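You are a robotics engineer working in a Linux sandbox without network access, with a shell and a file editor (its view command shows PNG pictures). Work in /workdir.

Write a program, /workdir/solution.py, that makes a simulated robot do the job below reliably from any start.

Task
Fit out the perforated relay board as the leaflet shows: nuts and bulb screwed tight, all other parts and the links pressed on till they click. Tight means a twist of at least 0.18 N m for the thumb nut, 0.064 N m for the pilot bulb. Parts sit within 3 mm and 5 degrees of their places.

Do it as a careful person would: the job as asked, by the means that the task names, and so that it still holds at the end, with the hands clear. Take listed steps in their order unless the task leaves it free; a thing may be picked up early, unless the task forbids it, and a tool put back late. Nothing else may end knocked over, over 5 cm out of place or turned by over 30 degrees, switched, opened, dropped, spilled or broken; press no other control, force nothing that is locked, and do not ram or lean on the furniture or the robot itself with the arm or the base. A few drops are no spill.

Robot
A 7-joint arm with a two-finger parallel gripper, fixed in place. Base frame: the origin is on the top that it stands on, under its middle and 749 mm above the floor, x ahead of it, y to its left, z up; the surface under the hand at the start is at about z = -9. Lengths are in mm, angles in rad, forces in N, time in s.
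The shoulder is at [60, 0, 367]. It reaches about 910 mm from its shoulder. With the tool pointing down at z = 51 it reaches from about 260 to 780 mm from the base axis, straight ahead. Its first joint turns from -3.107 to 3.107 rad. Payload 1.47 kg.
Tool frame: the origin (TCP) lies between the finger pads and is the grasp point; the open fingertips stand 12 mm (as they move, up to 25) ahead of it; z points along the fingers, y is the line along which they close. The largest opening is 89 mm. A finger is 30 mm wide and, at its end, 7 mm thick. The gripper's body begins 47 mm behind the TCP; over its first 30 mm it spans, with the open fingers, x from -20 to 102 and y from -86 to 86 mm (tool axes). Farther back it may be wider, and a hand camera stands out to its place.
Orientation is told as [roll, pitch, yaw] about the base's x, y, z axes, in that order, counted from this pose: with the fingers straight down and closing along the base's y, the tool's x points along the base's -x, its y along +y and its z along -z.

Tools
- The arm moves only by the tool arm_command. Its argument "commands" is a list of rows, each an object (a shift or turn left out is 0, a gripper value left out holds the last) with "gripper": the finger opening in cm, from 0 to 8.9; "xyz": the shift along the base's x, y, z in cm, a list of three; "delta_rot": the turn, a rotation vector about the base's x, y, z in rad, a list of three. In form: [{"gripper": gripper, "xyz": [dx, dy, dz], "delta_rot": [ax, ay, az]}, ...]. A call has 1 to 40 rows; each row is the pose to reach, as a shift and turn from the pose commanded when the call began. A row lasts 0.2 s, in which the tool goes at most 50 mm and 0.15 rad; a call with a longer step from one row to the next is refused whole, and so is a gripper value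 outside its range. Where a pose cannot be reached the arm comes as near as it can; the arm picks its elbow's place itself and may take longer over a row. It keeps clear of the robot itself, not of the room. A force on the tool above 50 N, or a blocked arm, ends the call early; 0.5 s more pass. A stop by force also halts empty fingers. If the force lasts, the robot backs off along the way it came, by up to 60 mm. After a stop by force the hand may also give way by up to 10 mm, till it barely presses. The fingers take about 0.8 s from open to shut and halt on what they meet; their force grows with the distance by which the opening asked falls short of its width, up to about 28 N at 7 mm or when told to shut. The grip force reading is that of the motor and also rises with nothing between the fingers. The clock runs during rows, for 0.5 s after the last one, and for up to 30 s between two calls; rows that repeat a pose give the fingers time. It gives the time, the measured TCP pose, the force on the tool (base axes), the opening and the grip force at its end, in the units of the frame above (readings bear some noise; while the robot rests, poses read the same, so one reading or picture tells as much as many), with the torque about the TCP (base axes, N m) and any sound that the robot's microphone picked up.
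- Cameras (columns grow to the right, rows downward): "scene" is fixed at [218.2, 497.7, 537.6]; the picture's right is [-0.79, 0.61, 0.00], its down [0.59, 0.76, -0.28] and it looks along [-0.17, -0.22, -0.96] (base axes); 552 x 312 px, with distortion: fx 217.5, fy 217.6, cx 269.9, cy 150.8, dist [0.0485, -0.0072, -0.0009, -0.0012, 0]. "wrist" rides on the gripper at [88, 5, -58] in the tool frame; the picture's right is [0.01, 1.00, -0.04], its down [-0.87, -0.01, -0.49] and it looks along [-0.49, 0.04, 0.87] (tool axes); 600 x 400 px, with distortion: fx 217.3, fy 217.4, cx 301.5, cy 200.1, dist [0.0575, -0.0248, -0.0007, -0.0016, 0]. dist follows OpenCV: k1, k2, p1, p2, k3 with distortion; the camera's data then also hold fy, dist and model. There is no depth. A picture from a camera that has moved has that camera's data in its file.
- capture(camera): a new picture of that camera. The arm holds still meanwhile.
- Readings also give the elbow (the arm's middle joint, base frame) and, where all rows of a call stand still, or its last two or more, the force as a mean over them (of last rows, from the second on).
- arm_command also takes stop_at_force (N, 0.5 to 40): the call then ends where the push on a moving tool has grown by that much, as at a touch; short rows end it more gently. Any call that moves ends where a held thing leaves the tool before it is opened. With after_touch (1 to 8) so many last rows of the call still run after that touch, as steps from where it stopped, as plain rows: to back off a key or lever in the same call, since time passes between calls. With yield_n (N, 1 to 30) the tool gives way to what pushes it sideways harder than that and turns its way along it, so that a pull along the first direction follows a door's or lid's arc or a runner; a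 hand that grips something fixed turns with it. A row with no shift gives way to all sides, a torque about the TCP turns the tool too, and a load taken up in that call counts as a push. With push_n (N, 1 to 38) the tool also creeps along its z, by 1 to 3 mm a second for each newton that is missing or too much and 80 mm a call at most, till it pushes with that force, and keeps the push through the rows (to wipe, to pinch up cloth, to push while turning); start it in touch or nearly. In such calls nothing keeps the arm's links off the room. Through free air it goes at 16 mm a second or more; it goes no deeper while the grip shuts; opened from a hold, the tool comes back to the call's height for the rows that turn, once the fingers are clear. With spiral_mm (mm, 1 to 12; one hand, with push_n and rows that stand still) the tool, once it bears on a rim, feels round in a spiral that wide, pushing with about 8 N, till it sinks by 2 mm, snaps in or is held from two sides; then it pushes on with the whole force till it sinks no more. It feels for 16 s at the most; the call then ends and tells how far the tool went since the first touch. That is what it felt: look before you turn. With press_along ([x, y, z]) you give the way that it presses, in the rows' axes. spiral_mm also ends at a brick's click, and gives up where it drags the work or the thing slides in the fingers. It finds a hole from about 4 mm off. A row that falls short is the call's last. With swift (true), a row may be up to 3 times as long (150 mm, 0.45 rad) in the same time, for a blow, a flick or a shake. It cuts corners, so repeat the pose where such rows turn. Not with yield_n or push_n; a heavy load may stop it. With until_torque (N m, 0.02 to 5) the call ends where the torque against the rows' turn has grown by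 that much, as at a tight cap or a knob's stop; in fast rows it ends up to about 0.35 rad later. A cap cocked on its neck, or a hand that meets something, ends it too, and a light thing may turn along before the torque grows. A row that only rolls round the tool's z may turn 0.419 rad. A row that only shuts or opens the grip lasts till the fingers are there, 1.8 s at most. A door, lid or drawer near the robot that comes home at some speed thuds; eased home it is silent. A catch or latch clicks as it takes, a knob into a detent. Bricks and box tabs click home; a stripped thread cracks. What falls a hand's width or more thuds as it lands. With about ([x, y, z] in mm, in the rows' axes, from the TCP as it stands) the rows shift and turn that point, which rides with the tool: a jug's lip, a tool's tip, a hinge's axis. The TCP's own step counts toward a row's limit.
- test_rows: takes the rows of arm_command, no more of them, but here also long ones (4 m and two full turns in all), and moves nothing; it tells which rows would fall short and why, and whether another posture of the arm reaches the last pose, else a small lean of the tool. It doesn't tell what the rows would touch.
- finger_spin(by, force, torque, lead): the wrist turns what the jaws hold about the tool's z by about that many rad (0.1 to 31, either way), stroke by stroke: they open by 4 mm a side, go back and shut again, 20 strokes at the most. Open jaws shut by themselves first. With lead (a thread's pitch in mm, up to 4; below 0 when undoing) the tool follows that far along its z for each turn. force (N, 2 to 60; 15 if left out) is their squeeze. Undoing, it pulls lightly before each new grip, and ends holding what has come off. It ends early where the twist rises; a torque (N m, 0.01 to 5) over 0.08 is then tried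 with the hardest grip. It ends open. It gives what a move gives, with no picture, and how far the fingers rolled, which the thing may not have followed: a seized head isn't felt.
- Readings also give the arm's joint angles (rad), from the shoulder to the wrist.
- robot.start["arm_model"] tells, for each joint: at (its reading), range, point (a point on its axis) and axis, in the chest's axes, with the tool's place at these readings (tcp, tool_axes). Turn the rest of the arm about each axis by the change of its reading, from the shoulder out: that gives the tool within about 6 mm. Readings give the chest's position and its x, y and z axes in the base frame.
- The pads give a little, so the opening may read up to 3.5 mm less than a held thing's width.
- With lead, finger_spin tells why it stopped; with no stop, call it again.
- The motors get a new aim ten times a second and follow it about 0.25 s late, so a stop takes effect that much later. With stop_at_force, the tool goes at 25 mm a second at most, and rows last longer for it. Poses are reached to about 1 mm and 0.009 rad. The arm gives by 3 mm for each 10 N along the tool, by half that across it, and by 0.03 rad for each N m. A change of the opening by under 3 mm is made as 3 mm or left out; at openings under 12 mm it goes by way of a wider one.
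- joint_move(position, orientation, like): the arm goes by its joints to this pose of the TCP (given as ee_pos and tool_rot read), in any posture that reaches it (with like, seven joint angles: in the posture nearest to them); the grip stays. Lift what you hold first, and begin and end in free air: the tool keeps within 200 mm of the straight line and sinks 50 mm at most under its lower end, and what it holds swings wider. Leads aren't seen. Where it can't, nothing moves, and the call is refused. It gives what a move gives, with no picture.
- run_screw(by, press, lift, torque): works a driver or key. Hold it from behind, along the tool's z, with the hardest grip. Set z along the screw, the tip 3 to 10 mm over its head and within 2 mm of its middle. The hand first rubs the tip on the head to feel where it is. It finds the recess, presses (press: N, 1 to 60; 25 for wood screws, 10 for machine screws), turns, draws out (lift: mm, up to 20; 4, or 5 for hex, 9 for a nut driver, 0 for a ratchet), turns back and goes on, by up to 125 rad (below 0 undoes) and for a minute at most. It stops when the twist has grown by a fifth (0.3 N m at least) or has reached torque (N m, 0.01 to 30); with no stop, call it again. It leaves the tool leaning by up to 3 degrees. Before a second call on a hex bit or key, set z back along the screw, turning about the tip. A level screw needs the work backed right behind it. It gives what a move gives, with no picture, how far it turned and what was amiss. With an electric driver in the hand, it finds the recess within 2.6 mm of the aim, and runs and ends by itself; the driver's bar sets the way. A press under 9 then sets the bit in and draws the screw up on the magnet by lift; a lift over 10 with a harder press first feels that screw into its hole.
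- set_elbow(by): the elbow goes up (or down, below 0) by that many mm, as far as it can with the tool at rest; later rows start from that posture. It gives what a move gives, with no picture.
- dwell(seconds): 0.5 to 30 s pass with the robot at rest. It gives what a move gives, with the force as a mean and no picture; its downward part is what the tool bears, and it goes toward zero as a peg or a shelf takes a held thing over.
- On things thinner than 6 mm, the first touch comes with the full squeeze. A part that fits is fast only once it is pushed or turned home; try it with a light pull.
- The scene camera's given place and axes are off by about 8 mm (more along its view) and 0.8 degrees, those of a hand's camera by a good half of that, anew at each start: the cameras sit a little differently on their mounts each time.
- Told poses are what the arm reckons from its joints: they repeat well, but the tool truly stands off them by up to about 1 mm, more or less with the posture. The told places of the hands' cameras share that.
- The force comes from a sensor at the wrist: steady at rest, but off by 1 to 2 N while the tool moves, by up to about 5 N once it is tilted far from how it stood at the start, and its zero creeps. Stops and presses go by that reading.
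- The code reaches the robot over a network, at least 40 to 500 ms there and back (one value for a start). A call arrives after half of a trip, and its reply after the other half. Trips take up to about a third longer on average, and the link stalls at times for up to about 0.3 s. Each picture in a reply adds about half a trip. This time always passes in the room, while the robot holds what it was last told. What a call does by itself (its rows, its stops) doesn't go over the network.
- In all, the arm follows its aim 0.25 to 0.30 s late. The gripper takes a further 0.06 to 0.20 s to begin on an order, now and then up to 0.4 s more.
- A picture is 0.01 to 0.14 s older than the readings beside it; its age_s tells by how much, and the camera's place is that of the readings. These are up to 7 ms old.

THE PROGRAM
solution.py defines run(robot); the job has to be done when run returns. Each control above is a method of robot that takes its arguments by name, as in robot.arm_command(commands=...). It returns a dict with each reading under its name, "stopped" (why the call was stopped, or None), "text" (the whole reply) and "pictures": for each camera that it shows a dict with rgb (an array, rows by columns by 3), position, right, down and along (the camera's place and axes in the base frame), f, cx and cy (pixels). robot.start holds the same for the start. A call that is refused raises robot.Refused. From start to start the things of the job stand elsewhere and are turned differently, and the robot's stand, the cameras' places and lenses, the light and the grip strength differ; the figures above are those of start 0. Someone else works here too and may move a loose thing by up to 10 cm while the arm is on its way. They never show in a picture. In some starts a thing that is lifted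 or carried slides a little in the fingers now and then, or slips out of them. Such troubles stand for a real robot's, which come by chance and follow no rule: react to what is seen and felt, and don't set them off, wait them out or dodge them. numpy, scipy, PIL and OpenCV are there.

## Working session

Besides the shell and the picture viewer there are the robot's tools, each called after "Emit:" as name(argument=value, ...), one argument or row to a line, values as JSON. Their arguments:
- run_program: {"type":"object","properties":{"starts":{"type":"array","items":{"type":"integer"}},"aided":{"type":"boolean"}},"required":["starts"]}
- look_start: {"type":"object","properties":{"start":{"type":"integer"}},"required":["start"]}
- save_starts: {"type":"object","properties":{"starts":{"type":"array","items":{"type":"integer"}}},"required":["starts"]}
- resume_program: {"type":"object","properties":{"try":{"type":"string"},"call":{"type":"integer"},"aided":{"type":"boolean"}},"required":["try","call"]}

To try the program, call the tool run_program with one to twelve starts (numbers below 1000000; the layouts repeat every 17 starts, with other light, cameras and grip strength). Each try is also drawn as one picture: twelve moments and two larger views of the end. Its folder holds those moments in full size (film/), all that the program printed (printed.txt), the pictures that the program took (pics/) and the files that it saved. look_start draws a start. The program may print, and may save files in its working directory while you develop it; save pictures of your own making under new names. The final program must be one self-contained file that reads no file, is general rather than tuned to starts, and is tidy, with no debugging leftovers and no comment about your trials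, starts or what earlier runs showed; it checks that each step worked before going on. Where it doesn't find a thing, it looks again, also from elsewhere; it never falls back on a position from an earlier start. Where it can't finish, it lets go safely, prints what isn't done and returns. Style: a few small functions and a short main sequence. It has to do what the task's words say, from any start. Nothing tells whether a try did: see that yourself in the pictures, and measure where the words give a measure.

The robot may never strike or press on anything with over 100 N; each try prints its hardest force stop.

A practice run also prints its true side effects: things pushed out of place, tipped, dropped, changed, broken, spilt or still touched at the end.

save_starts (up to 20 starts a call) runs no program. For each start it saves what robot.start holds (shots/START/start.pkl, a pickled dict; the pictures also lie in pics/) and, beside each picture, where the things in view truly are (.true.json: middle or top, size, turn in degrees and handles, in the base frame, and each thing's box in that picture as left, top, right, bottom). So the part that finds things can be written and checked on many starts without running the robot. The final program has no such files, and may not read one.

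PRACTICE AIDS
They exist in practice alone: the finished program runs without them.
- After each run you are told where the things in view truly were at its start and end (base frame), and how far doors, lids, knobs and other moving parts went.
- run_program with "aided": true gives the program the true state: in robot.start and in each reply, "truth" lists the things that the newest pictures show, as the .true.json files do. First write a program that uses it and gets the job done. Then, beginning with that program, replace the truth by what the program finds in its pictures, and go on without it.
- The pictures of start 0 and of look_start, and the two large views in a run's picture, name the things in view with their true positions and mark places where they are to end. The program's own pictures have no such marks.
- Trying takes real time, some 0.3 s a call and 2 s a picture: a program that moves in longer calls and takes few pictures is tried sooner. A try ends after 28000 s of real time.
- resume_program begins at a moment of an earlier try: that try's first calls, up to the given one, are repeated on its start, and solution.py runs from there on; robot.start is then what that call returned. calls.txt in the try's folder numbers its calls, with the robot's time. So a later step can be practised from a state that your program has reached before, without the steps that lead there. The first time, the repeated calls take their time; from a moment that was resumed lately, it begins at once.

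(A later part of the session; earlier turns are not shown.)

```bash
cd /workdir && cat src/80_work.py
```

```text
# ---------------------------------------------------------------- handling the parts

def clear_of(hold):
    """How far the tool must draw back along itself to have the fingertips clear of the part."""
    return fingertip(hold.width) - apply(inv(hold.grasp), hold.part.corners)[:, 2].min()


def check_held(bench):
    if not max(bench.hold.width - 4.5, 1) < bench.arm.gap < bench.hold.width + 2.5:
        raise Trouble("it is not in the fingers as it should be")


def pick(bench, hold):
    arm, part = bench.arm, hold.part
    above = hold.take @ shift(z=-clear_of(hold) - 8)
    bench.go(above @ shift(z=-22), max(hold.width + 2 * hold.slack, 12))
    if not bench.shows(bench.look(), part):
        raise Trouble("it has moved")
    arm.move(above, rest=2)
    if arm.move(hold.take, step=3, rest=2, stop_at_force=5)["stopped"] and norm((arm.pose - hold.take)[:3, 3]) > 2:
        part.failed_grasps.append(hold.take)
        arm.move(above, step=8)
        raise Trouble("something is in the fingers' way")
    arm.grip()
    bench.hold = hold
    check_held(bench)
    arm.lift(20)
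    arm.move(arm.aim @ shift(z=-25))
    check_held(bench)


def release(bench):
    hold, bench.hold = bench.hold, None
    bench.arm.rows([bench.arm.aim], max(hold.width + 2 * RELEASE, bench.arm.gap + 3))
    bench.arm.move(bench.arm.aim @ shift(z=-clear_of(hold) - 15), step=8)


def set_down(bench, tool):
    if norm((bench.arm.pose - tool)[:3, 3]) > 3:
        bench.go(shift(z=30) @ tool)
        bench.arm.lower(33)
    bench.hold.part.pose = tool @ inv(bench.hold.grasp)
    release(bench)


def let_go(bench):
    """Puts what is still in the fingers back where it was taken, or notes where it fell."""
    arm, hold = bench.arm, bench.hold
    if hold:
        arm.grip()
        if arm.gap > 1:
            set_down(bench, hold.take)
        else:
            hold.part.pose = shift(*(arm.pose - hold.take)[:2, 3]) @ hold.take @ inv(hold.grasp)
            bench.hold = None
            arm.lift(40)


def slide(bench):
    """How far the held part has slid down in the fingers, as the camera sees it."""
    view, hold = bench.arm.look(), bench.hold
    pose = view.tool @ inv(hold.grasp)
    doubt = [*(0.7 - 0.55 * abs(hold.grasp[:2, 1])), 4, .003, .003, .003]
    fits = [match([(view, view.fingers)], hold.part.solids, shift(z=z) @ pose, doubt, (3, 2, 1.5, 1, 1)) for z in (0, -5, 5)]
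    quality, drop = best_of((quality - 0.01 * abs(pose - seen)[2, 3], (pose - seen)[2, 3]) for quality, seen in fits)
    return drop if quality > 0.1 and abs(drop) > 2 else 0


def offer(bench, tool, insist):
    """Lowers the held part onto its pegs or into its holes, leaning and feeling round if it insists; tells whether it is in."""
    arm, part = bench.arm, bench.hold.part
    rim, inside = part.entry

    def entered():
        return arm.pose[2, 3] < tool[2, 3] + inside or part.clicks and not arm.owed

    bench.go(shift(z=rim + 20) @ tool)
    check_held(bench)
    arm.move(shift(z=rim + 9) @ tool, step=4, rest=2, stop_at_force=5)
    arm.lower(rim + 12)
    check_held(bench)
    if not entered():
        inside += slide(bench)
    if insist and not entered():
        arm.press(part.forces[0], entered)
    if insist and not entered():
        stop = arm.rows([arm.aim] * 8, push_n=8, press_along=[0, 0, -1], spiral_mm=3.5)["stopped"]
        inside += 3.5 if "sank" in (stop or "") else -np.inf
        arm.ease()
    if entered():
        return True
    arm.lift(15)
    return False


def mount(bench):
    """Carries the held part to its seat and presses it on."""
    arm, puts, part = bench.arm, bench.hold.puts, bench.hold.part
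    arm.owed = int(part.clicks)
    tries = [(tool, False) for tool in puts[1:]] + [(tool, True) for tool in puts]
    if not any(offer(bench, *way) for way in tries):
        raise Trouble("it does not go on")
    if arm.owed and part.forces[1]:
        lowest = min(arm.pose[2, 3], puts[0][2, 3]) - 4
        arm.press(part.forces[1], lambda: not arm.owed or arm.pose[2, 3] < lowest)
        if arm.owed and (arm.pose - puts[0])[2, 3] - slide(bench) > part.entry[1] + 1:
            arm.lift(20)
            raise Trouble("it does not go down")
    part.pose, part.mounted = part.goal, True
    release(bench)


def press_on(bench, part):
    """Presses on a mounted part with the fingertips until all has clicked."""
    arm, hold = bench.arm, plan(bench, part, [part.spot], part.alike(part.pose))
    if hold:
        above = shift(z=8) @ hold.puts[0]
        bench.go(above @ shift(z=-clear_of(hold) - 15), hold.width)
        arm.move(above, step=4, rest=2, stop_at_force=5)
        arm.lower(13)
        arm.press(PUSH + 2, lambda: not arm.owed or arm.pose[2, 3] < above[2, 3] - 14)
        arm.move(arm.aim @ shift(z=-clear_of(hold) - 15), step=8)


def latch(bench, part):
    """Presses home the part if it has not clicked, and whatever has popped loose near it; tells whether all is fast."""
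    mounted = [other for other in bench.parts if other.mounted and other.clicks]
    for other in sorted(mounted, key=lambda other: (other not in (part, part.host), norm((other.pose - part.pose)[:3, 3])))[:5]:
        if bench.arm.popped or bench.arm.owed and other is part:
            press_on(bench, other)
    return not bench.arm.owed


def screw(bench, part):
    """Turns the part, which stands on its thread, until it is tight; tells whether it got so."""
    arm, (torque, lead), (_, width, point, depth) = bench.arm, part.thread, part.grips[0]
    tools = [upright(apply(part.goal, point + [0, 0, 4])) @ turn(y=-lean) @ shift(z=depth - fingertip(width))
             for lean in np.arange(0, 0.15, 0.01)]
    tool = next((tool for tool in tools if arm.posture(tool) is not None), tools[0])
    for _ in range(8):
        bench.go(tool @ shift(z=-45), width + 12)
        arm.move(tool, step=4, rest=2, stop_at_force=5)
        stop = arm.call("finger_spin", by=25, torque=torque, lead=lead)["stopped"] or ""
        arm.rows([arm.aim], width + 12)
        arm.move(arm.aim @ shift(z=-50), step=8)
        latch(bench, part)
        if "twist" in stop or "jaws" in stop:
            break
    return "twist" in stop


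def fetch(bench, part):
    """Finds the part and picks it up in a way that suits its seat. A square part may fit only after a quarter turn."""
    bench.check_host(part.host)
    bench.check_around(part)
    if not bench.locate(part):
        raise Trouble("it is not to be found")
    goals = part.alike(part.goal)
    hold = plan(bench, part, part.grips, *([goals[::2], goals[1::2]] if part.folds == 4 else [goals]))
    if hold is None:
        raise Trouble("there is no way to hold it")
    pick(bench, hold)


def fasten(bench, part):
    """Makes the part fast and looks it over; a click or a tight thread counts for more than the look."""
    fast = screw(bench, part) if part.thread else latch(bench, part)
    in_place = norm(bench.refine_seated(part) * [1, 1, 0.6]) < 3
    part.mounted = part.done = bool(fast and (in_place or part.clicks or part.thread))
    if not (fast and in_place):
        raise Trouble("it is not seen in its place" if fast else "it is not fast")


def run(robot):
    arm = Arm(robot)
    bench = Bench(arm, *find_board(arm))
    bench.survey()
    for part in bench.parts:
        for attempt in range(5):
            try:
                let_go(bench)
                if part.done or not part.host.done or attempt == 4:
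                    break
                if not part.mounted:
                    fetch(bench, part)
                    mount(bench)
                fasten(bench, part)
            except (Trouble, robot.Refused) as trouble:
                print(f"{part.name}: {trouble}")
        if not part.done:
            print("Not done:", part.name)
    arm.move(raised(arm.aim, bench.table[2, 3] + 250))
```

```bash
cd /workdir && cat src/20_view.py src/30_fit.py src/35_light.py src/37_find.py
```

```text
# ---------------------------------------------------------------- pictures

@lru_cache(8)
def pixel_rays(size, focal, centre, dist):
    """For each pixel, its point at a depth of 1 in the camera's frame."""
    pixels = grid(*map(range, size)).swapaxes(0, 1)
    flat = cv2.undistortPoints(((pixels - centre) / focal).reshape(-1, 1, 2), np.eye(3), dist)
    return np.insert(flat.reshape(pixels.shape), 2, 1, 2).astype(np.float32)


class View:
    """A picture of the hand camera with its lens and pose."""

    def __init__(self, picture, tool=None, gap=None, mount=np.eye(4)):
        self.told = shift(*picture["position"])
        axes = np.array([picture["right"], picture["down"], picture["along"]]).T
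        self.told[:3, :3] = Rotation.from_matrix(axes).as_matrix()
        self.pose, self.tool, self.gap = self.told @ mount, tool, gap
        self.focal = np.array([picture["f"], picture.get("fy", picture["f"])])
        self.centre = np.array([picture["cx"], picture["cy"]])
        self.dist = np.array(picture.get("dist", np.zeros(5)), float)
        self.rgb = np.asarray(picture["rgb"], np.float32)
        self.size = self.rgb.shape[1::-1]
        self.rays = pixel_rays(self.size, *map(tuple, (self.focal, self.centre, self.dist)))
        self.hues = self.least_misfit = None

    @cached_property
    def fingers(self):
        """The depth of the fingers, drawn a little large, at each pixel."""
        half = [box("black", *spans) for spans in hand(self.gap)[:4] + [(-1, 1.5), (-0.7, 2), (0, 1.5)]]
        return depth_of(self, [(half, self.tool @ np.diag([1, side, 1, 1])) for side in SIDES])

    def project(self, points):
        """The pixels of points; those outside the lens's field land far off the picture."""
        local = (points - self.pose[:3, 3]) @ self.pose[:3, :3]
        x, y = np.moveaxis(local[..., :2] / np.maximum(local[..., 2:], 1.0), -1, 0)
        k1, k2, p1, p2, k3 = self.dist
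        r = np.minimum(x * x + y * y, 1.1 * np.sum((self.centre / self.focal) ** 2))
        gain = 1 + r * (k1 + r * (k2 + r * k3)) + np.clip(2 * (p1 * y + p2 * x), -0.1, 0.1)
        return np.stack([x * gain + p2 * r, y * gain + p1 * r], -1) * self.focal + self.centre

    def sample(self, image, points, fine=1, beyond=np.nan):
        """What an image of this view holds at a grid of points, made that many times finer."""
        pixels = cv2.resize(np.float32(np.clip(self.project(points), -9999, 9999)), None, fx=fine, fy=fine)
        return cv2.remap(image, pixels, None, cv2.INTER_LINEAR, borderValue=(beyond,) * 4)


def smooth(image, sigma):
    return cv2.GaussianBlur(np.asarray(image, np.float32), (0, 0), sigma).reshape(image.shape)


def spread(image, known, sigma):
    """The image made up from its known pixels alone, near ones first."""
    both = np.dstack([image * known[..., None], known])
    both = smooth(both, sigma) + 0.01 * smooth(both, 3 * sigma) + 1e-5 * both.mean((0, 1)) + 1e-20
    return both[..., :-1] / both[..., -1:]


def frame_of(view, solids, pose, margin):
    """The corners of the picture's part that holds the solids."""
    pixels = view.project(apply(pose, corners_of(solids)))
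    return np.clip([pixels.min(0) - margin, pixels.max(0) + margin + 1], 0, view.size).astype(int)


def window(frame):
    return np.s_[frame[0][1]:frame[1][1], frame[0][0]:frame[1][0]]


def draw(view, solids, pose, frame, fine=1):
    """The depth, colour number and normal of the solids in a frame of the view, at fine samples a pixel."""
    camera = inv(pose) @ view.pose
    rays = cv2.resize(view.rays[window(frame)], None, fx=fine, fy=fine) @ camera[:3, :3].T
    depth, colours, normals = np.full(rays.shape[:2], np.inf), np.full(rays.shape[:2], -1), np.zeros(rays.shape)
    for solid in solids:
        patch = window((np.clip(frame_of(view, [solid], pose, 3), *frame) - frame[0]) * fine)
        length, normal = solid.hit(camera[:3, 3], rays[patch])
        nearer = length < depth[patch]
        depth[patch][nearer], normals[patch][nearer] = length[nearer], normal[nearer]
        colours[patch][nearer] = list(COLOURS).index(solid.colour)
    return depth, colours, normals


def depth_of(view, things):
    """The depth at each pixel of the nearest of these pairs of solids and pose."""
    depth = np.full(view.size[::-1], np.inf, np.float32)
    for solids, pose in things:
        frame = frame_of(view, solids, pose, 3)
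        if np.ptp(frame, axis=0).all():
            depth[window(frame)] = np.minimum(depth[window(frame)], draw(view, solids, pose, frame)[0])
    return depth


# ---------------------------------------------------------------- matching shapes to pictures

def paint(view, front, solids, pose, blur):
    """The solids painted into a frame of the view, in the shades that fit the picture best.

    Front is the depth of all other things. Gives None where too little shows.
    """
    frame = frame_of(view, solids, pose, 6 + 3 * blur)
    patch, size = window(frame), frame[1] - frame[0]
    if size.min() < 8:
        return None
    fine = int(np.clip(250 / np.sqrt(size.prod()), 1, 4))
    depth, colours, normals = draw(view, solids, pose, frame, fine)
    layers = [np.isfinite(depth), np.nan_to_num(depth, posinf=0)]
    lights = np.dstack([np.ones(depth.shape), normals / 2, grid(*(np.linspace(-.5, .5, n) for n in depth.shape))])
    layers += [lights * (colours == colour)[..., None] for colour in np.unique(colours[colours >= 0])]
    layers = np.dstack(layers).astype(np.float32).reshape(size[1], fine, size[0], fine, -1).mean((1, 3))
    inside = layers[..., 0] > 0
    depth = spread(layers[..., 1:2] / (layers[..., :1] + 1e-9), inside, 3)
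    clear = front[patch] > depth[..., 0] - 1
    away = ndimage.distance_transform_edt(~inside)
    used = (away < 2 + 2 * blur) & (smooth(clear, blur) > 0.9)
    if (inside & used).sum() < 8:
        return None
    photo = np.sqrt(128 * (view.rgb[patch] + 6))
    ground = spread(photo, (away > 1.5 + blur) & clear, 2 + blur)
    layers = smooth(layers, np.hypot(blur, 0.7))
    model, real = ground * (1 - layers[..., :1]), smooth(photo, blur)
    basis = layers[used][:, 2:].astype(float)
    shades = np.linalg.solve(basis.T @ basis + 0.01 * np.eye(basis.shape[1]), basis.T)
    model += layers[..., 2:] @ (shades @ (real - model)[used])
    edges = [np.stack(np.gradient(image, axis=(1, 0)), -1)[used] for image in (model, real)]
    points = apply(inv(pose) @ view.pose, (view.rays[patch] * depth)[used])
    return points, (real - model)[used], edges, ground[used], basis, shades


def compare(view, front, solids, pose, blur):
    """Normal equations for the nudge that makes the solids match the picture; the edges explained, and all edges."""
    painting = paint(view, front, solids, pose, blur)
    if painting is None:
        return np.zeros((7, 7)), np.zeros(2)
    points, errors, (drawn, seen), ground, basis, shades = painting
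    pixels = [view.project(apply(pose @ nudge(step), points)) for step in 1e-3 * np.eye(7, 6)]
    terms = np.dstack([drawn @ (1e3 * (np.dstack(pixels[:6]) - pixels[6][..., None])), errors])
    terms -= np.tensordot(basis, np.tensordot(shades, terms, 1), 1)
    shadow = unit(ground)[..., None]
    terms -= 0.6 * shadow * (shadow * terms).sum(1, keepdims=True)
    error = norm(terms[..., 6])
    terms = (terms / np.hypot(error, 2 * np.median(error) + 1)[:, None, None]).reshape(-1, 7)
    explained = 1 - np.sum((seen - drawn) ** 2) / np.sum(seen ** 2 + 1e-9)
    return terms.T @ terms / (2 + 6 * blur ** 2), np.array([explained, 1]) * len(points) ** 0.5


def match(sights, solids, pose, doubt, blurs=(3, 2, 2, 1.5, 1, 1, .7, .7, 1)):
    """How well the solids explain the sights, and their refined pose; doubt limits its six ways to move."""
    total, stiffness = np.zeros(6), 1 / np.square(doubt)
    for blur in blurs:
        sums, edges = map(sum, zip(*(compare(*sight, solids, pose @ nudge(total), blur) for sight in sights)))
        total -= np.linalg.solve(sums[:6, :6] + np.diag(stiffness), sums[:6, 6] + stiffness * total)
    return edges[0] / (edges[1] + 1e-9), pose @ nudge(total)


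# ---------------------------------------------------------------- telling colours apart

TONE = np.float32([(1 / 3, 1 / 3, 1 / 3), (.707, 0, -.707), (-.408, .816, -.408)])


def hues_of(rgb):
    """Log brightness and two colour contrasts."""
    light = np.float32(rgb).mean(-1, keepdims=True) + 6
    return np.concatenate([np.log(light), np.float32(rgb) @ TONE[1:].T / light], -1)


def commonest(logs):
    """The densest cluster among the logs of colours."""
    logs = logs[::1 + len(logs) // 600]
    alike = norm((logs - logs[:, None]) @ TONE.T / [0.4, 0.04, 0.03]) < 1
    return np.median(logs[alike[alike.sum(1).argmax()]], 0)


def ground_in(view, board, size):
    """Which pixels look at the board's top, and which at the table around it."""
    camera = inv(board) @ view.pose
    rays = view.rays @ camera[:3, :3].T
    x, y, _ = np.moveaxis(camera[:3, 3] - rays * camera[2, 3] / np.minimum(rays[..., 2:], -0.01), -1, 0)
    edge = np.where(np.isinf(view.fingers), np.maximum(abs(x) - BOARD[0] * size, abs(y) - BOARD[1] * size), 1)
    return edge < 0, (edge > 15) & (abs(x) < 600) & (y > -260) & (y < np.where(abs(x) < 250, 190, 260))


def table_tint(views, board, size):
    """The log of the table's colour against the board's."""
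    differences = []
    for view in views:
        logs = np.log(smooth(view.rgb, 2) + 6)
        on_board, on_table = ground_in(view, board, size)
        near = ndimage.distance_transform_edt(~on_board) < view.focal[0] / 2
        differences.append(commonest(logs[on_table & near]) - commonest(logs[on_board]))
    return np.median(differences, 0)


def misfit(seen, hue, looseness=1):
    """Minus the log of how likely a surface of that hue is to look as seen."""
    way, strength = unit(hue[..., 1:] + np.float32([0.001, 0])), looseness * norm(hue[..., 1:])
    light, u, v = np.moveaxis(seen - hue, -1, 0)
    along, across = np.hypot(0.06, 0.3 * strength), np.hypot(0.035, 0.14 * strength)
    squares = (light / 0.3) ** 2 + ((u * way[..., 0] + v * way[..., 1]) / along) ** 2
    return (squares + ((v * way[..., 0] - u * way[..., 1]) / across) ** 2 + np.log(along * across / 0.002)) / 2


def read_hues(view, board, size, tint):
    """Gives the view its hues, with the light taken out by what the table and the board show of it."""
    on_board, on_table = ground_in(view, board, size)
    ground = np.float32(np.where(on_board[..., None], 0, tint) + np.log(106))
    light = (np.log(smooth(view.rgb, 2) + 6) - ground)[2::4, 2::4]
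    known = (on_board | on_table)[2::4, 2::4]
    known &= norm((light - commonest(light[known])) @ TONE.T / [0.8, 0.08, 0.05]) < 1
    light = cv2.resize(spread(light, known, view.focal[0] / 30), view.size)
    view.hues = hues_of((smooth(view.rgb, 0.6) + 6) / np.exp(light) - 6)
    misfits = [misfit(view.hues, hues_of(rgb)) - 0.7 * (name == "wood") for name, rgb in COLOURS.items()]
    misfits.append(misfit(view.hues, hues_of(np.exp(ground - 0.1) - 6), 0.4) - 1)
    view.least_misfit = np.minimum(np.min(misfits, 0), 5)


def likeness(view, colour):
    """For each pixel, how well this colour explains it against the best of all colours and the ground."""
    return np.exp(view.least_misfit - misfit(view.hues, hues_of(COLOURS[colour])))


# ---------------------------------------------------------------- finding parts by their colours

CELL = 2.0


def marks_of(solids, rest):
    """What a shape shows from above: for each colour its weight and points, and last the points just beside it."""
    half, sky = int(norm(apply(rest, corners_of(solids))[:, :2]).max()) + 8, 1e5
    view = View({"position": (0, 0, sky), "right": (1, 0, 0), "down": (0, -1, 0), "along": (0, 0, -1),
                 "f": sky, "cx": half, "cy": half, "rgb": np.zeros((2 * half, 2 * half))})
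    depth, colours, _ = draw(view, solids, rest, np.array([(0, 0), view.size]))
    away, nearest = ndimage.distance_transform_edt(colours < 0, return_indices=True)
    points = apply(view.pose, view.rays * depth[tuple(nearest)][..., None])
    areas = np.bincount(colours[colours >= 0])
    patches = [(colour, colours == colour) for colour in np.argsort(-areas) if areas[colour] > 30]
    marks = []
    for colour, patch in patches + [(patches[0][0], abs(away - 4.5) < 1)]:
        inset = ndimage.distance_transform_edt(patch)
        spots = np.random.default_rng(0).permutation(points[inset >= min(2, inset.max() / 2)])[:40]
        marks.append((list(COLOURS)[colour], areas[colour] ** 0.25, spots))
    return marks


def evidence(sights, colour, layers):
    """How much of a colour the sights show at each of these grids of points, trusting steep rays most."""
    sums = 0
    for view, front in sights:
        weight = np.maximum(-unit(view.rays) @ np.float32(view.pose[2, :3]), 0) ** 4 * (smooth(np.isinf(front), 1) > 0.95)
        image = np.dstack([likeness(view, colour) * weight, weight])
        sums += np.array([view.sample(image, points, 4, 0) for points in layers])
    return sums[..., 0] / np.maximum(sums[..., 1], 0.3 * min(len(sights), 4))


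def search(sights, solids, rest, yaws, ground, reach):
    """The scores and poses, best first, of the places for a shape that rests on the ground, within reach of its origin."""
    colours, weights, spots = zip(*marks_of(solids, rest))
    radius = norm(spots[-1][:, :2]).max()
    counts = np.ceil((np.array(reach) + radius) / (4 * CELL)) + 2
    nodes = grid(*(np.arange(-count, count + 1) * 4 * CELL for count in counts), [0])[:, :, 0]
    cells = cv2.resize(nodes, None, fx=4, fy=4).reshape(-1, 3)
    heights, levels = zip(*(np.unique((points[:, 2] / 3).round() * 3, return_inverse=True) for points in spots))
    stacks = [evidence(sights, colour, [apply(ground @ shift(z=z), nodes) for z in zs]) for colour, zs in zip(colours, heights)]
    stacks[-1] = 1 - stacks[-1]
    middle = spots[0][:, :2].mean(0)
    promise = smooth(stacks[0][np.bincount(levels[0]).argmax()], min(norm(spots[0][:, :2] - middle).max() + 6, 30) / CELL / 2)
    promise = ndimage.maximum_filter(promise, 1 + 2 * int(norm(middle) / CELL)).ravel() + 1e-6
    promise *= (abs(cells[:, :2]) <= reach).all(1)
    places = np.flatnonzero(promise > min(0.3 * promise.max(), 0.06))
    best, turns = np.zeros((2, len(places)))
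    for yaw in np.arange(0, yaws, min(2.5 / radius, 0.15)):
        scores = 1
        for weight, points, level, stack in zip(weights, spots, levels, stacks):
            offsets = np.c_[level, (apply(turn(z=yaw), points)[:, :2] / CELL).round()] @ stack.strides // stack.itemsize
            scores *= (stack.take(offsets.astype(int)[:, None] + places).mean(0) + 0.03) ** (weight / sum(weights))
        best, turns = np.maximum(scores, best), np.where(scores > best, yaw, turns)
    while best.any():
        peak = best.argmax()
        yield best[peak], ground @ shift(*cells[places[peak]]) @ turn(z=turns[peak]) @ rest
        best[norm(cells[places] - cells[places[peak]]) < max(radius, 20)] = 0
```

```bash
cd /workdir && cat src/55_board.py src/60_bench.py
```

```text
# ---------------------------------------------------------------- finding the board

PITCH, HOLES = 6.4, np.array([47, 33])


def spot_board(views):
    """The rough pose of the board's top: the grey rectangle with table all round it."""
    points = grid(np.arange(-100, 800, 4), np.arange(-700, 700, 4), [5])[:, :, 0]
    near = abs(norm(points[..., :2]) - 370) < 170
    maps = []
    for view in views:
        logs = np.log(view.sample(cv2.GaussianBlur(view.rgb, (0, 0), 1.5), points) + 5)
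        logs -= np.nanmedian(logs[near], 0)
        grey = np.clip((logs[..., 2] - logs[..., 0]) / 0.1 - 1, -1, 1)
        maps.append(np.where(logs.mean(2) > -0.6, grey, 0))
    greyness, best = sum(maps).astype(np.float32), (-np.inf,)
    for yaw in np.arange(-PI, 0, 0.03):
        x, y = abs(grid(*[np.arange(-248, 249, 4)] * 2) @ turn(z=yaw)[:2, :2]).transpose(2, 0, 1)
        edge = np.maximum(x - 172, y - 124)
        score = cv2.filter2D(greyness, -1, (edge < -6) - 2.0 * (abs(edge - 20) < 14), borderType=cv2.BORDER_CONSTANT)
        best = max(best, (score.max(), yaw, score.argmax()))
    pose = shift(*points.reshape(-1, 3)[best[2]]) @ turn(z=best[1])
    return pose if inv(pose)[1, 3] < 0 else pose @ turn(z=PI)


def dark_spots(view, plane):
    """The small dark spots that the view shows on a plane, in the plane's x and y."""
    points = grid(np.arange(-200, 200, .8), np.arange(-160, 160, .8), [0])[:, :, 0]
    grey = np.log(view.sample(view.rgb.mean(2), apply(plane, points)) + 10)
    depth = np.nan_to_num(cv2.GaussianBlur(grey, (0, 0), 3.0) - cv2.GaussianBlur(grey, (0, 0), 1.5))
    i, j = np.nonzero(((depth == ndimage.maximum_filter(depth, 7)) & (depth > 0.015))[1:-1, 1:-1])
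    middle = depth[i + 1, j + 1]
    offsets = [(a - b) / (2 * (a + b - 2 * middle) - 1e-9)
               for a, b in ((depth[i, j + 1], depth[i + 2, j + 1]), (depth[i + 1, j], depth[i + 1, j + 2]))]
    return points[i + 1, j + 1, :2] + 0.8 * np.transpose(offsets)


def find_holes(view, plane):
    """The pixels of the board's holes and their places on the board."""
    def pixels(spots):
        return view.project(apply(plane, np.insert(spots, 2, 0, -1)))

    spots = dark_spots(view, plane)
    z = spots @ [1, 1j]
    waves = np.outer(2 * PI / PITCH / np.arange(.8, 1.25, .005), np.exp(1j * np.arange(-.15, .15, .005))).ravel()
    phases = np.outer(waves, z[::4])
    wave = waves[np.argmax(abs(np.exp(1j * phases.real).sum(1)) + abs(np.exp(1j * phases.imag).sum(1)))]
    index = np.c_[(wave * z).real, (wave * z).imag]
    index = (index - np.angle(np.exp(1j * index).sum(0))) / (2 * PI) + 40
    for limit in (0.3, 0.2, 0.15, 0.12):
        good = (norm(index - index.round()) < limit) & (abs(index - 40).max(1) < 39)
        if good.sum() < 400:
            raise Trouble("the board's holes are not in view")
        warp = cv2.findHomography(spots[good], index[good].round())[0]
        index = cv2.perspectiveTransform(spots[None], warp)[0]
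    spots, index = spots[good], index[good].round().astype(int)
    nodes = pixels(cv2.perspectiveTransform(grid(range(81), range(81)), inv(warp)))
    votes = np.float32(-0.3) * (abs(nodes - view.centre) < view.centre - 12).all(2)
    votes[tuple(index.T)] = 1
    counts = cv2.matchTemplate(votes, np.ones(HOLES, np.float32), cv2.TM_CCORR)
    index = index - np.unravel_index(counts.argmax(), counts.shape) - (HOLES - 1) / 2
    inside = (abs(index) < HOLES / 2).all(1)
    return pixels(spots[inside]), np.insert(index[inside] * PITCH, 2, 0, 1)


def board_in_camera(view, plane):
    """The pose of a board of nominal size in the camera's frame."""
    pixels, places = find_holes(view, plane)
    fit = least_squares(lambda step: (view.project(apply(plane @ nudge(step), places)) - pixels).ravel(),
                        np.zeros(6), loss="soft_l1", f_scale=0.2)
    return inv(view.pose) @ plane @ nudge(fit.x)


def calibrate(views, plane, height):
    """The pose of the board's top, the size of all things and the error of the camera's mount."""
    seen = [board_in_camera(view, plane) for view in views]

    def misfit(x):
        errors = [x[:6] / [5, 5, 5, .01, .01, .01], x[9:11] / 0.001, [(plane[2, 3] + x[8] - height) / 0.2]]
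        for view, board in zip(views, seen):
            sized = shift(*board[:3, 3] * x[12]) @ board
            error = inv(plane @ nudge(x[6:12])) @ view.told @ nudge(x) @ sized
            errors += [error[:3, 3] / 0.3, rotvec(error) / 0.0015]
        return np.concatenate(errors)

    fit = least_squares(misfit, np.zeros(13), loss="soft_l1", f_scale=3, x_scale="jac")
    return plane @ nudge(fit.x[6:12]), 1 + fit.x[12], nudge(fit.x)


def find_board(arm):
    """Looks for the board, feels its height and sets the camera right; gives its pose, its size and the table's tint."""
    arm.move(shift(z=max(0, 350 - arm.pose[2, 3])) @ arm.pose, 0)
    sides = np.array([0.8, 0, -0.8]) * np.copysign(1, arm.pose[1, 3])
    board = spot_board([arm.look_from(upright(shift(*SHOULDER) @ turn(z=side) @ [390, 0, 350, 1]), 305) for side in sides])
    views = [arm.look_from(upright(within(apply(board, (x, 0, 0)), 45), spin) @ turn(y=lean) @ shift(z=-distance), 50)
             for x, spin, lean, distance in ((0, -2.1, .45, 170), (-70, -1.1, 0, 80), (0, 0, -.25, 120),
                                             (0, 1.1, .45, 170), (70, 2.1, 0, 80))]
    heights = []
    for x in (70, -70):
        arm.travel(upright(apply(board, (x, 20, 55))), 45)
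        if not arm.lower(55)["stopped"]:
            raise Trouble("the board is not where it seemed")
        heights.append(arm.pose[2, 3] - fingertip(arm.gap))
    board, size, arm.mount = calibrate(views, board, np.mean(heights))
    return board, size, table_tint(views, board, size)


# ---------------------------------------------------------------- the bench: where things are, and moving among them

SURVEY = [(-400, 1, (-170, -50, 70, 180)), (-220, -1, (160, 70, -50, -170)), (0, -1, (-150,)),
          (220, 1, (-170, -50, 70, 160)), (400, -1, (180, 70, -50, -170))]  # each: x, the camera's side, and the ys
TABLE, SLOT = (560, 280), 38  # how far the table is searched along the board's x and y; the spacing of the links' rack
LEAFLET = [Solid("white", [(x, y, z) for x in (-235, 235) for y, z in ((190, 0), (410, 0), (360, 290))])]


class Bench:
    """Knows the board and the parts, looks at them and moves the hand among them."""

    def __init__(self, arm, board, size, tint):
        self.arm, self.size, self.tint = arm, size, tint
        self.board, *self.parts = kit(size)
        self.board.pose, self.table = board, board @ shift(z=-BOARD[2])
        self.hold, self.board.done = None, True

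    def things(self, *left_out):
        """The solids and pose of all that stands on the table, without the racks."""
        known = [part for part in (self.board, *self.parts) if part.pose is not None and part not in left_out]
        return [STAND, (LEAFLET, self.table), *((part.solids, part.pose) for part in known)]

    def racks(self):
        return [([box("wood", *part.rack[:2], np.array([0, part.rack[2]]) - part.rack[3])], part.rack_pose)
                for part in self.parts if part.rack_pose is not None]

    def obstacles(self, *left_out):
        table, mast = box("wood", 900, 900, (-99, 0)), peg("black", 45, 0, 1000, *MAST)
        return [([table], self.table), ([mast], np.eye(4)), *self.things(*left_out), *self.racks()]

    def loose(self):
        return [part for part in self.parts if not part.mounted and not (self.hold and self.hold.part is part)]

    def go(self, pose, gap=None):
        """Travels to the pose; on a long way it keeps above all loose parts, wherever they may be."""
        far = norm((pose - self.arm.pose)[:2, 3]) > 120
        floor = self.table[2, 3] + 12 + far * max((part.rack[3] + part.corners[:, 2].max() for part in self.loose()), default=0)
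        self.arm.travel(pose, floor, self.obstacles(self.hold and self.hold.part), gap, self.hold.points() if self.hold else ())

    def look(self):
        view = self.arm.look()
        read_hues(view, self.board.pose, self.size, self.tint)
        return view

    def look_at(self, point, spin, distance, back, lean=0.0):
        """Looks at a point from the nearest free pose to the one that is that far above it and back from it."""
        points, things = hand_points(self.arm.gap, 0, 12), self.obstacles()
        for rise, inset in sorted(product(range(0, 150, 15), range(0, 200, 20)), key=sum):
            pose = upright(within(point + [0, 0, rise], inset)) @ turn(y=lean) @ turn(z=-spin) @ shift(-back, 0, -distance)
            if clearance(apply(pose, points), things, 20) >= 20 and self.arm.posture(pose) is not None:
                self.go(pose)
                return self.look()
        raise Trouble("there is no place to look from")

    def look_down(self, point, side=1):
        lean = np.clip((norm(point[:2] - SHOULDER) - 250) / 300, 0, 0.35)
        return self.look_at(np.r_[point[:2], self.table[2, 3] + 150], 0.8 * side, 0, 65, lean)

    def close_ups(self, part):
        """Views of the part from three sides."""
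        length, top = abs(part.corners[:, 0]).max(), apply(part.pose, part.corners)[:, 2].max()
        return [self.look_at(np.r_[apply(part.pose, (k * max(length - 40, 0), 0, 0))[:2], top], 1.8 * k, 45, 45 - 30 * abs(k))
                for k in np.array([-1, 0, 1]) * np.copysign(1, self.arm.joints[6])]

    def sights(self, views, things):
        """Each view with the depth of what may hide a part in it."""
        return [(view, np.minimum(view.fingers, depth_of(view, things))) for view in views]

    def racked(self, part, pose):
        return bool(part.rack[3]) and not part.mounted and tilt(pose) < 0.3

    def refine(self, part, pose, views):
        """Matches a loose part to the views and notes its pose; tells how well it fits."""
        doubt = np.array([4, 4, 1, .03, .03, .15] if self.racked(part, pose) else [4, 4, .3, .002, .002, .15])
        doubt[5] *= 1e-3 if part.folds == ROUND else 1
        views = sorted(views, key=lambda view: norm((view.pose - pose)[:2, 3]))[:5]
        quality, part.pose = match(self.sights(views, self.things(part) + self.racks()), part.solids, pose, doubt)
        if self.racked(part, part.pose):
            part.rack_pose = part.pose
        return quality

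    def refine_seated(self, part):
        """Notes how a mounted part is shifted on the board or leans on its host; tells how far its top is off."""
        top = np.array([0, 0, part.spot[2][2]])
        quality, pose = match(self.sights(self.close_ups(part), self.things(part)), part.solids, part.pose,
                              [2, 2, 2, .04, .04, 1e-4 if part.folds == ROUND else .05])
        if quality < 0.2:
            return np.full(3, np.inf)
        pose = inv(part.goal) @ pose
        x, y, z = apply(pose, top) - top
        part.pose = part.goal @ (shift(x, y) if part.host is self.board else turn(-y / top[2], x / top[2])) @ turn(z=heading(pose))
        return np.array([x, y, z])

    def overview(self):
        return [self.look_down(apply(self.table, (x, y, 0)), side) for x, side, ys in SURVEY for y in ys]

    def find_group(self, parts, views):
        """Finds one part, or several that stand in a row in any order."""
        sights, found = self.sights(views, self.things(*parts)), []
        slots = [shift(x=(k - (len(parts) - 1) / 2) * SLOT * self.size) for k in range(len(parts))]
        for order in permutations(slots):
            row = [Solid(solid.colour, apply(slot, solid.corners)) for part, slot in zip(parts, order) for solid in part.solids]
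            score, pose = next(search(sights, row, shift(z=parts[0].rack[3]), 2 * PI / parts[0].folds, self.table, TABLE))
            found.append((score, pose @ np.array(order)))
        for part, pose in zip(parts, best_of(found)[1]):
            self.refine(part, pose, views)

    def survey(self):
        """Looks over the whole table and finds the parts: large ones first, and last the row of links."""
        views, links = self.overview(), [part for part in self.parts if part.name.endswith("link")]
        for part in sorted(self.parts, key=lambda part: round(ConvexHull(part.corners).volume))[::-1]:
            if part not in links:
                self.find_group([part], views)
        self.find_group(links, views)

    def seek(self, part):
        """Looks for the part around the place where it was last."""
        ground = shift(*part.pose[:2, 3], self.table[2, 3])
        views = [self.look_down(apply(ground @ turn(z=k * PI / 2), (70, 0, 0)), (-1) ** k) for k in range(4)]
        _, part.pose = next(search(self.sights(views, self.things(part)), part.solids, shift(z=part.rack[3]), 2 * PI / part.folds,
                                   ground, (170, 170)))

    def measure(self, part):
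        """Looks closely at a loose part; tells whether it is where it was thought to be."""
        views, score, pose = self.close_ups(part), 1, part.pose
        if not self.racked(part, pose):
            ground = shift(*pose[:2, 3])
            score, pose = next(search(self.sights(views, self.things(part, self.board)), part.solids, inv(ground) @ pose,
                                      2 * PI, ground, (16, 16)))
        return score > 0.3 and self.refine(part, pose, views) > 0.3

    def locate(self, part):
        """Measures the part, looking for it first nearby and then everywhere if it is gone; tells whether it is found."""
        for look_again in (lambda: None, lambda: self.seek(part), lambda: self.find_group([part], self.overview())):
            look_again()
            if self.measure(part):
                return True
        return False

    def shows(self, view, part):
        """Whether the view shows the part where it was thought to be, or cannot tell."""
        quality, pose = match(self.sights([view], self.things(part) + self.racks()), part.solids, part.pose,
                              [2, 2, .1, .001, .001, .01], (2, 1, 1))
        return quality == 0 or quality > 0.15 and norm((pose - part.pose)[:3, 3]) < 3.5

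    def check_around(self, part):
        """Makes sure of the loose parts near this one."""
        near = [other for other in self.loose() if other is not part and not other.rack[3]
                and norm((other.pose - part.pose)[:2, 3]) < 170]
        view = self.look_down(part.pose[:3, 3], -np.copysign(1, self.arm.joints[6])) if near else None
        for other in near:
            if not self.shows(view, other):
                self.locate(other)

    def check_host(self, host):
        """Measures a part that is to take another, unless it is fast on the board and has taken one already."""
        proven = host.host is self.board and any(part.mounted and part.host is host for part in self.parts)
        if host is not self.board and not proven:
            self.refine_seated(host)
```

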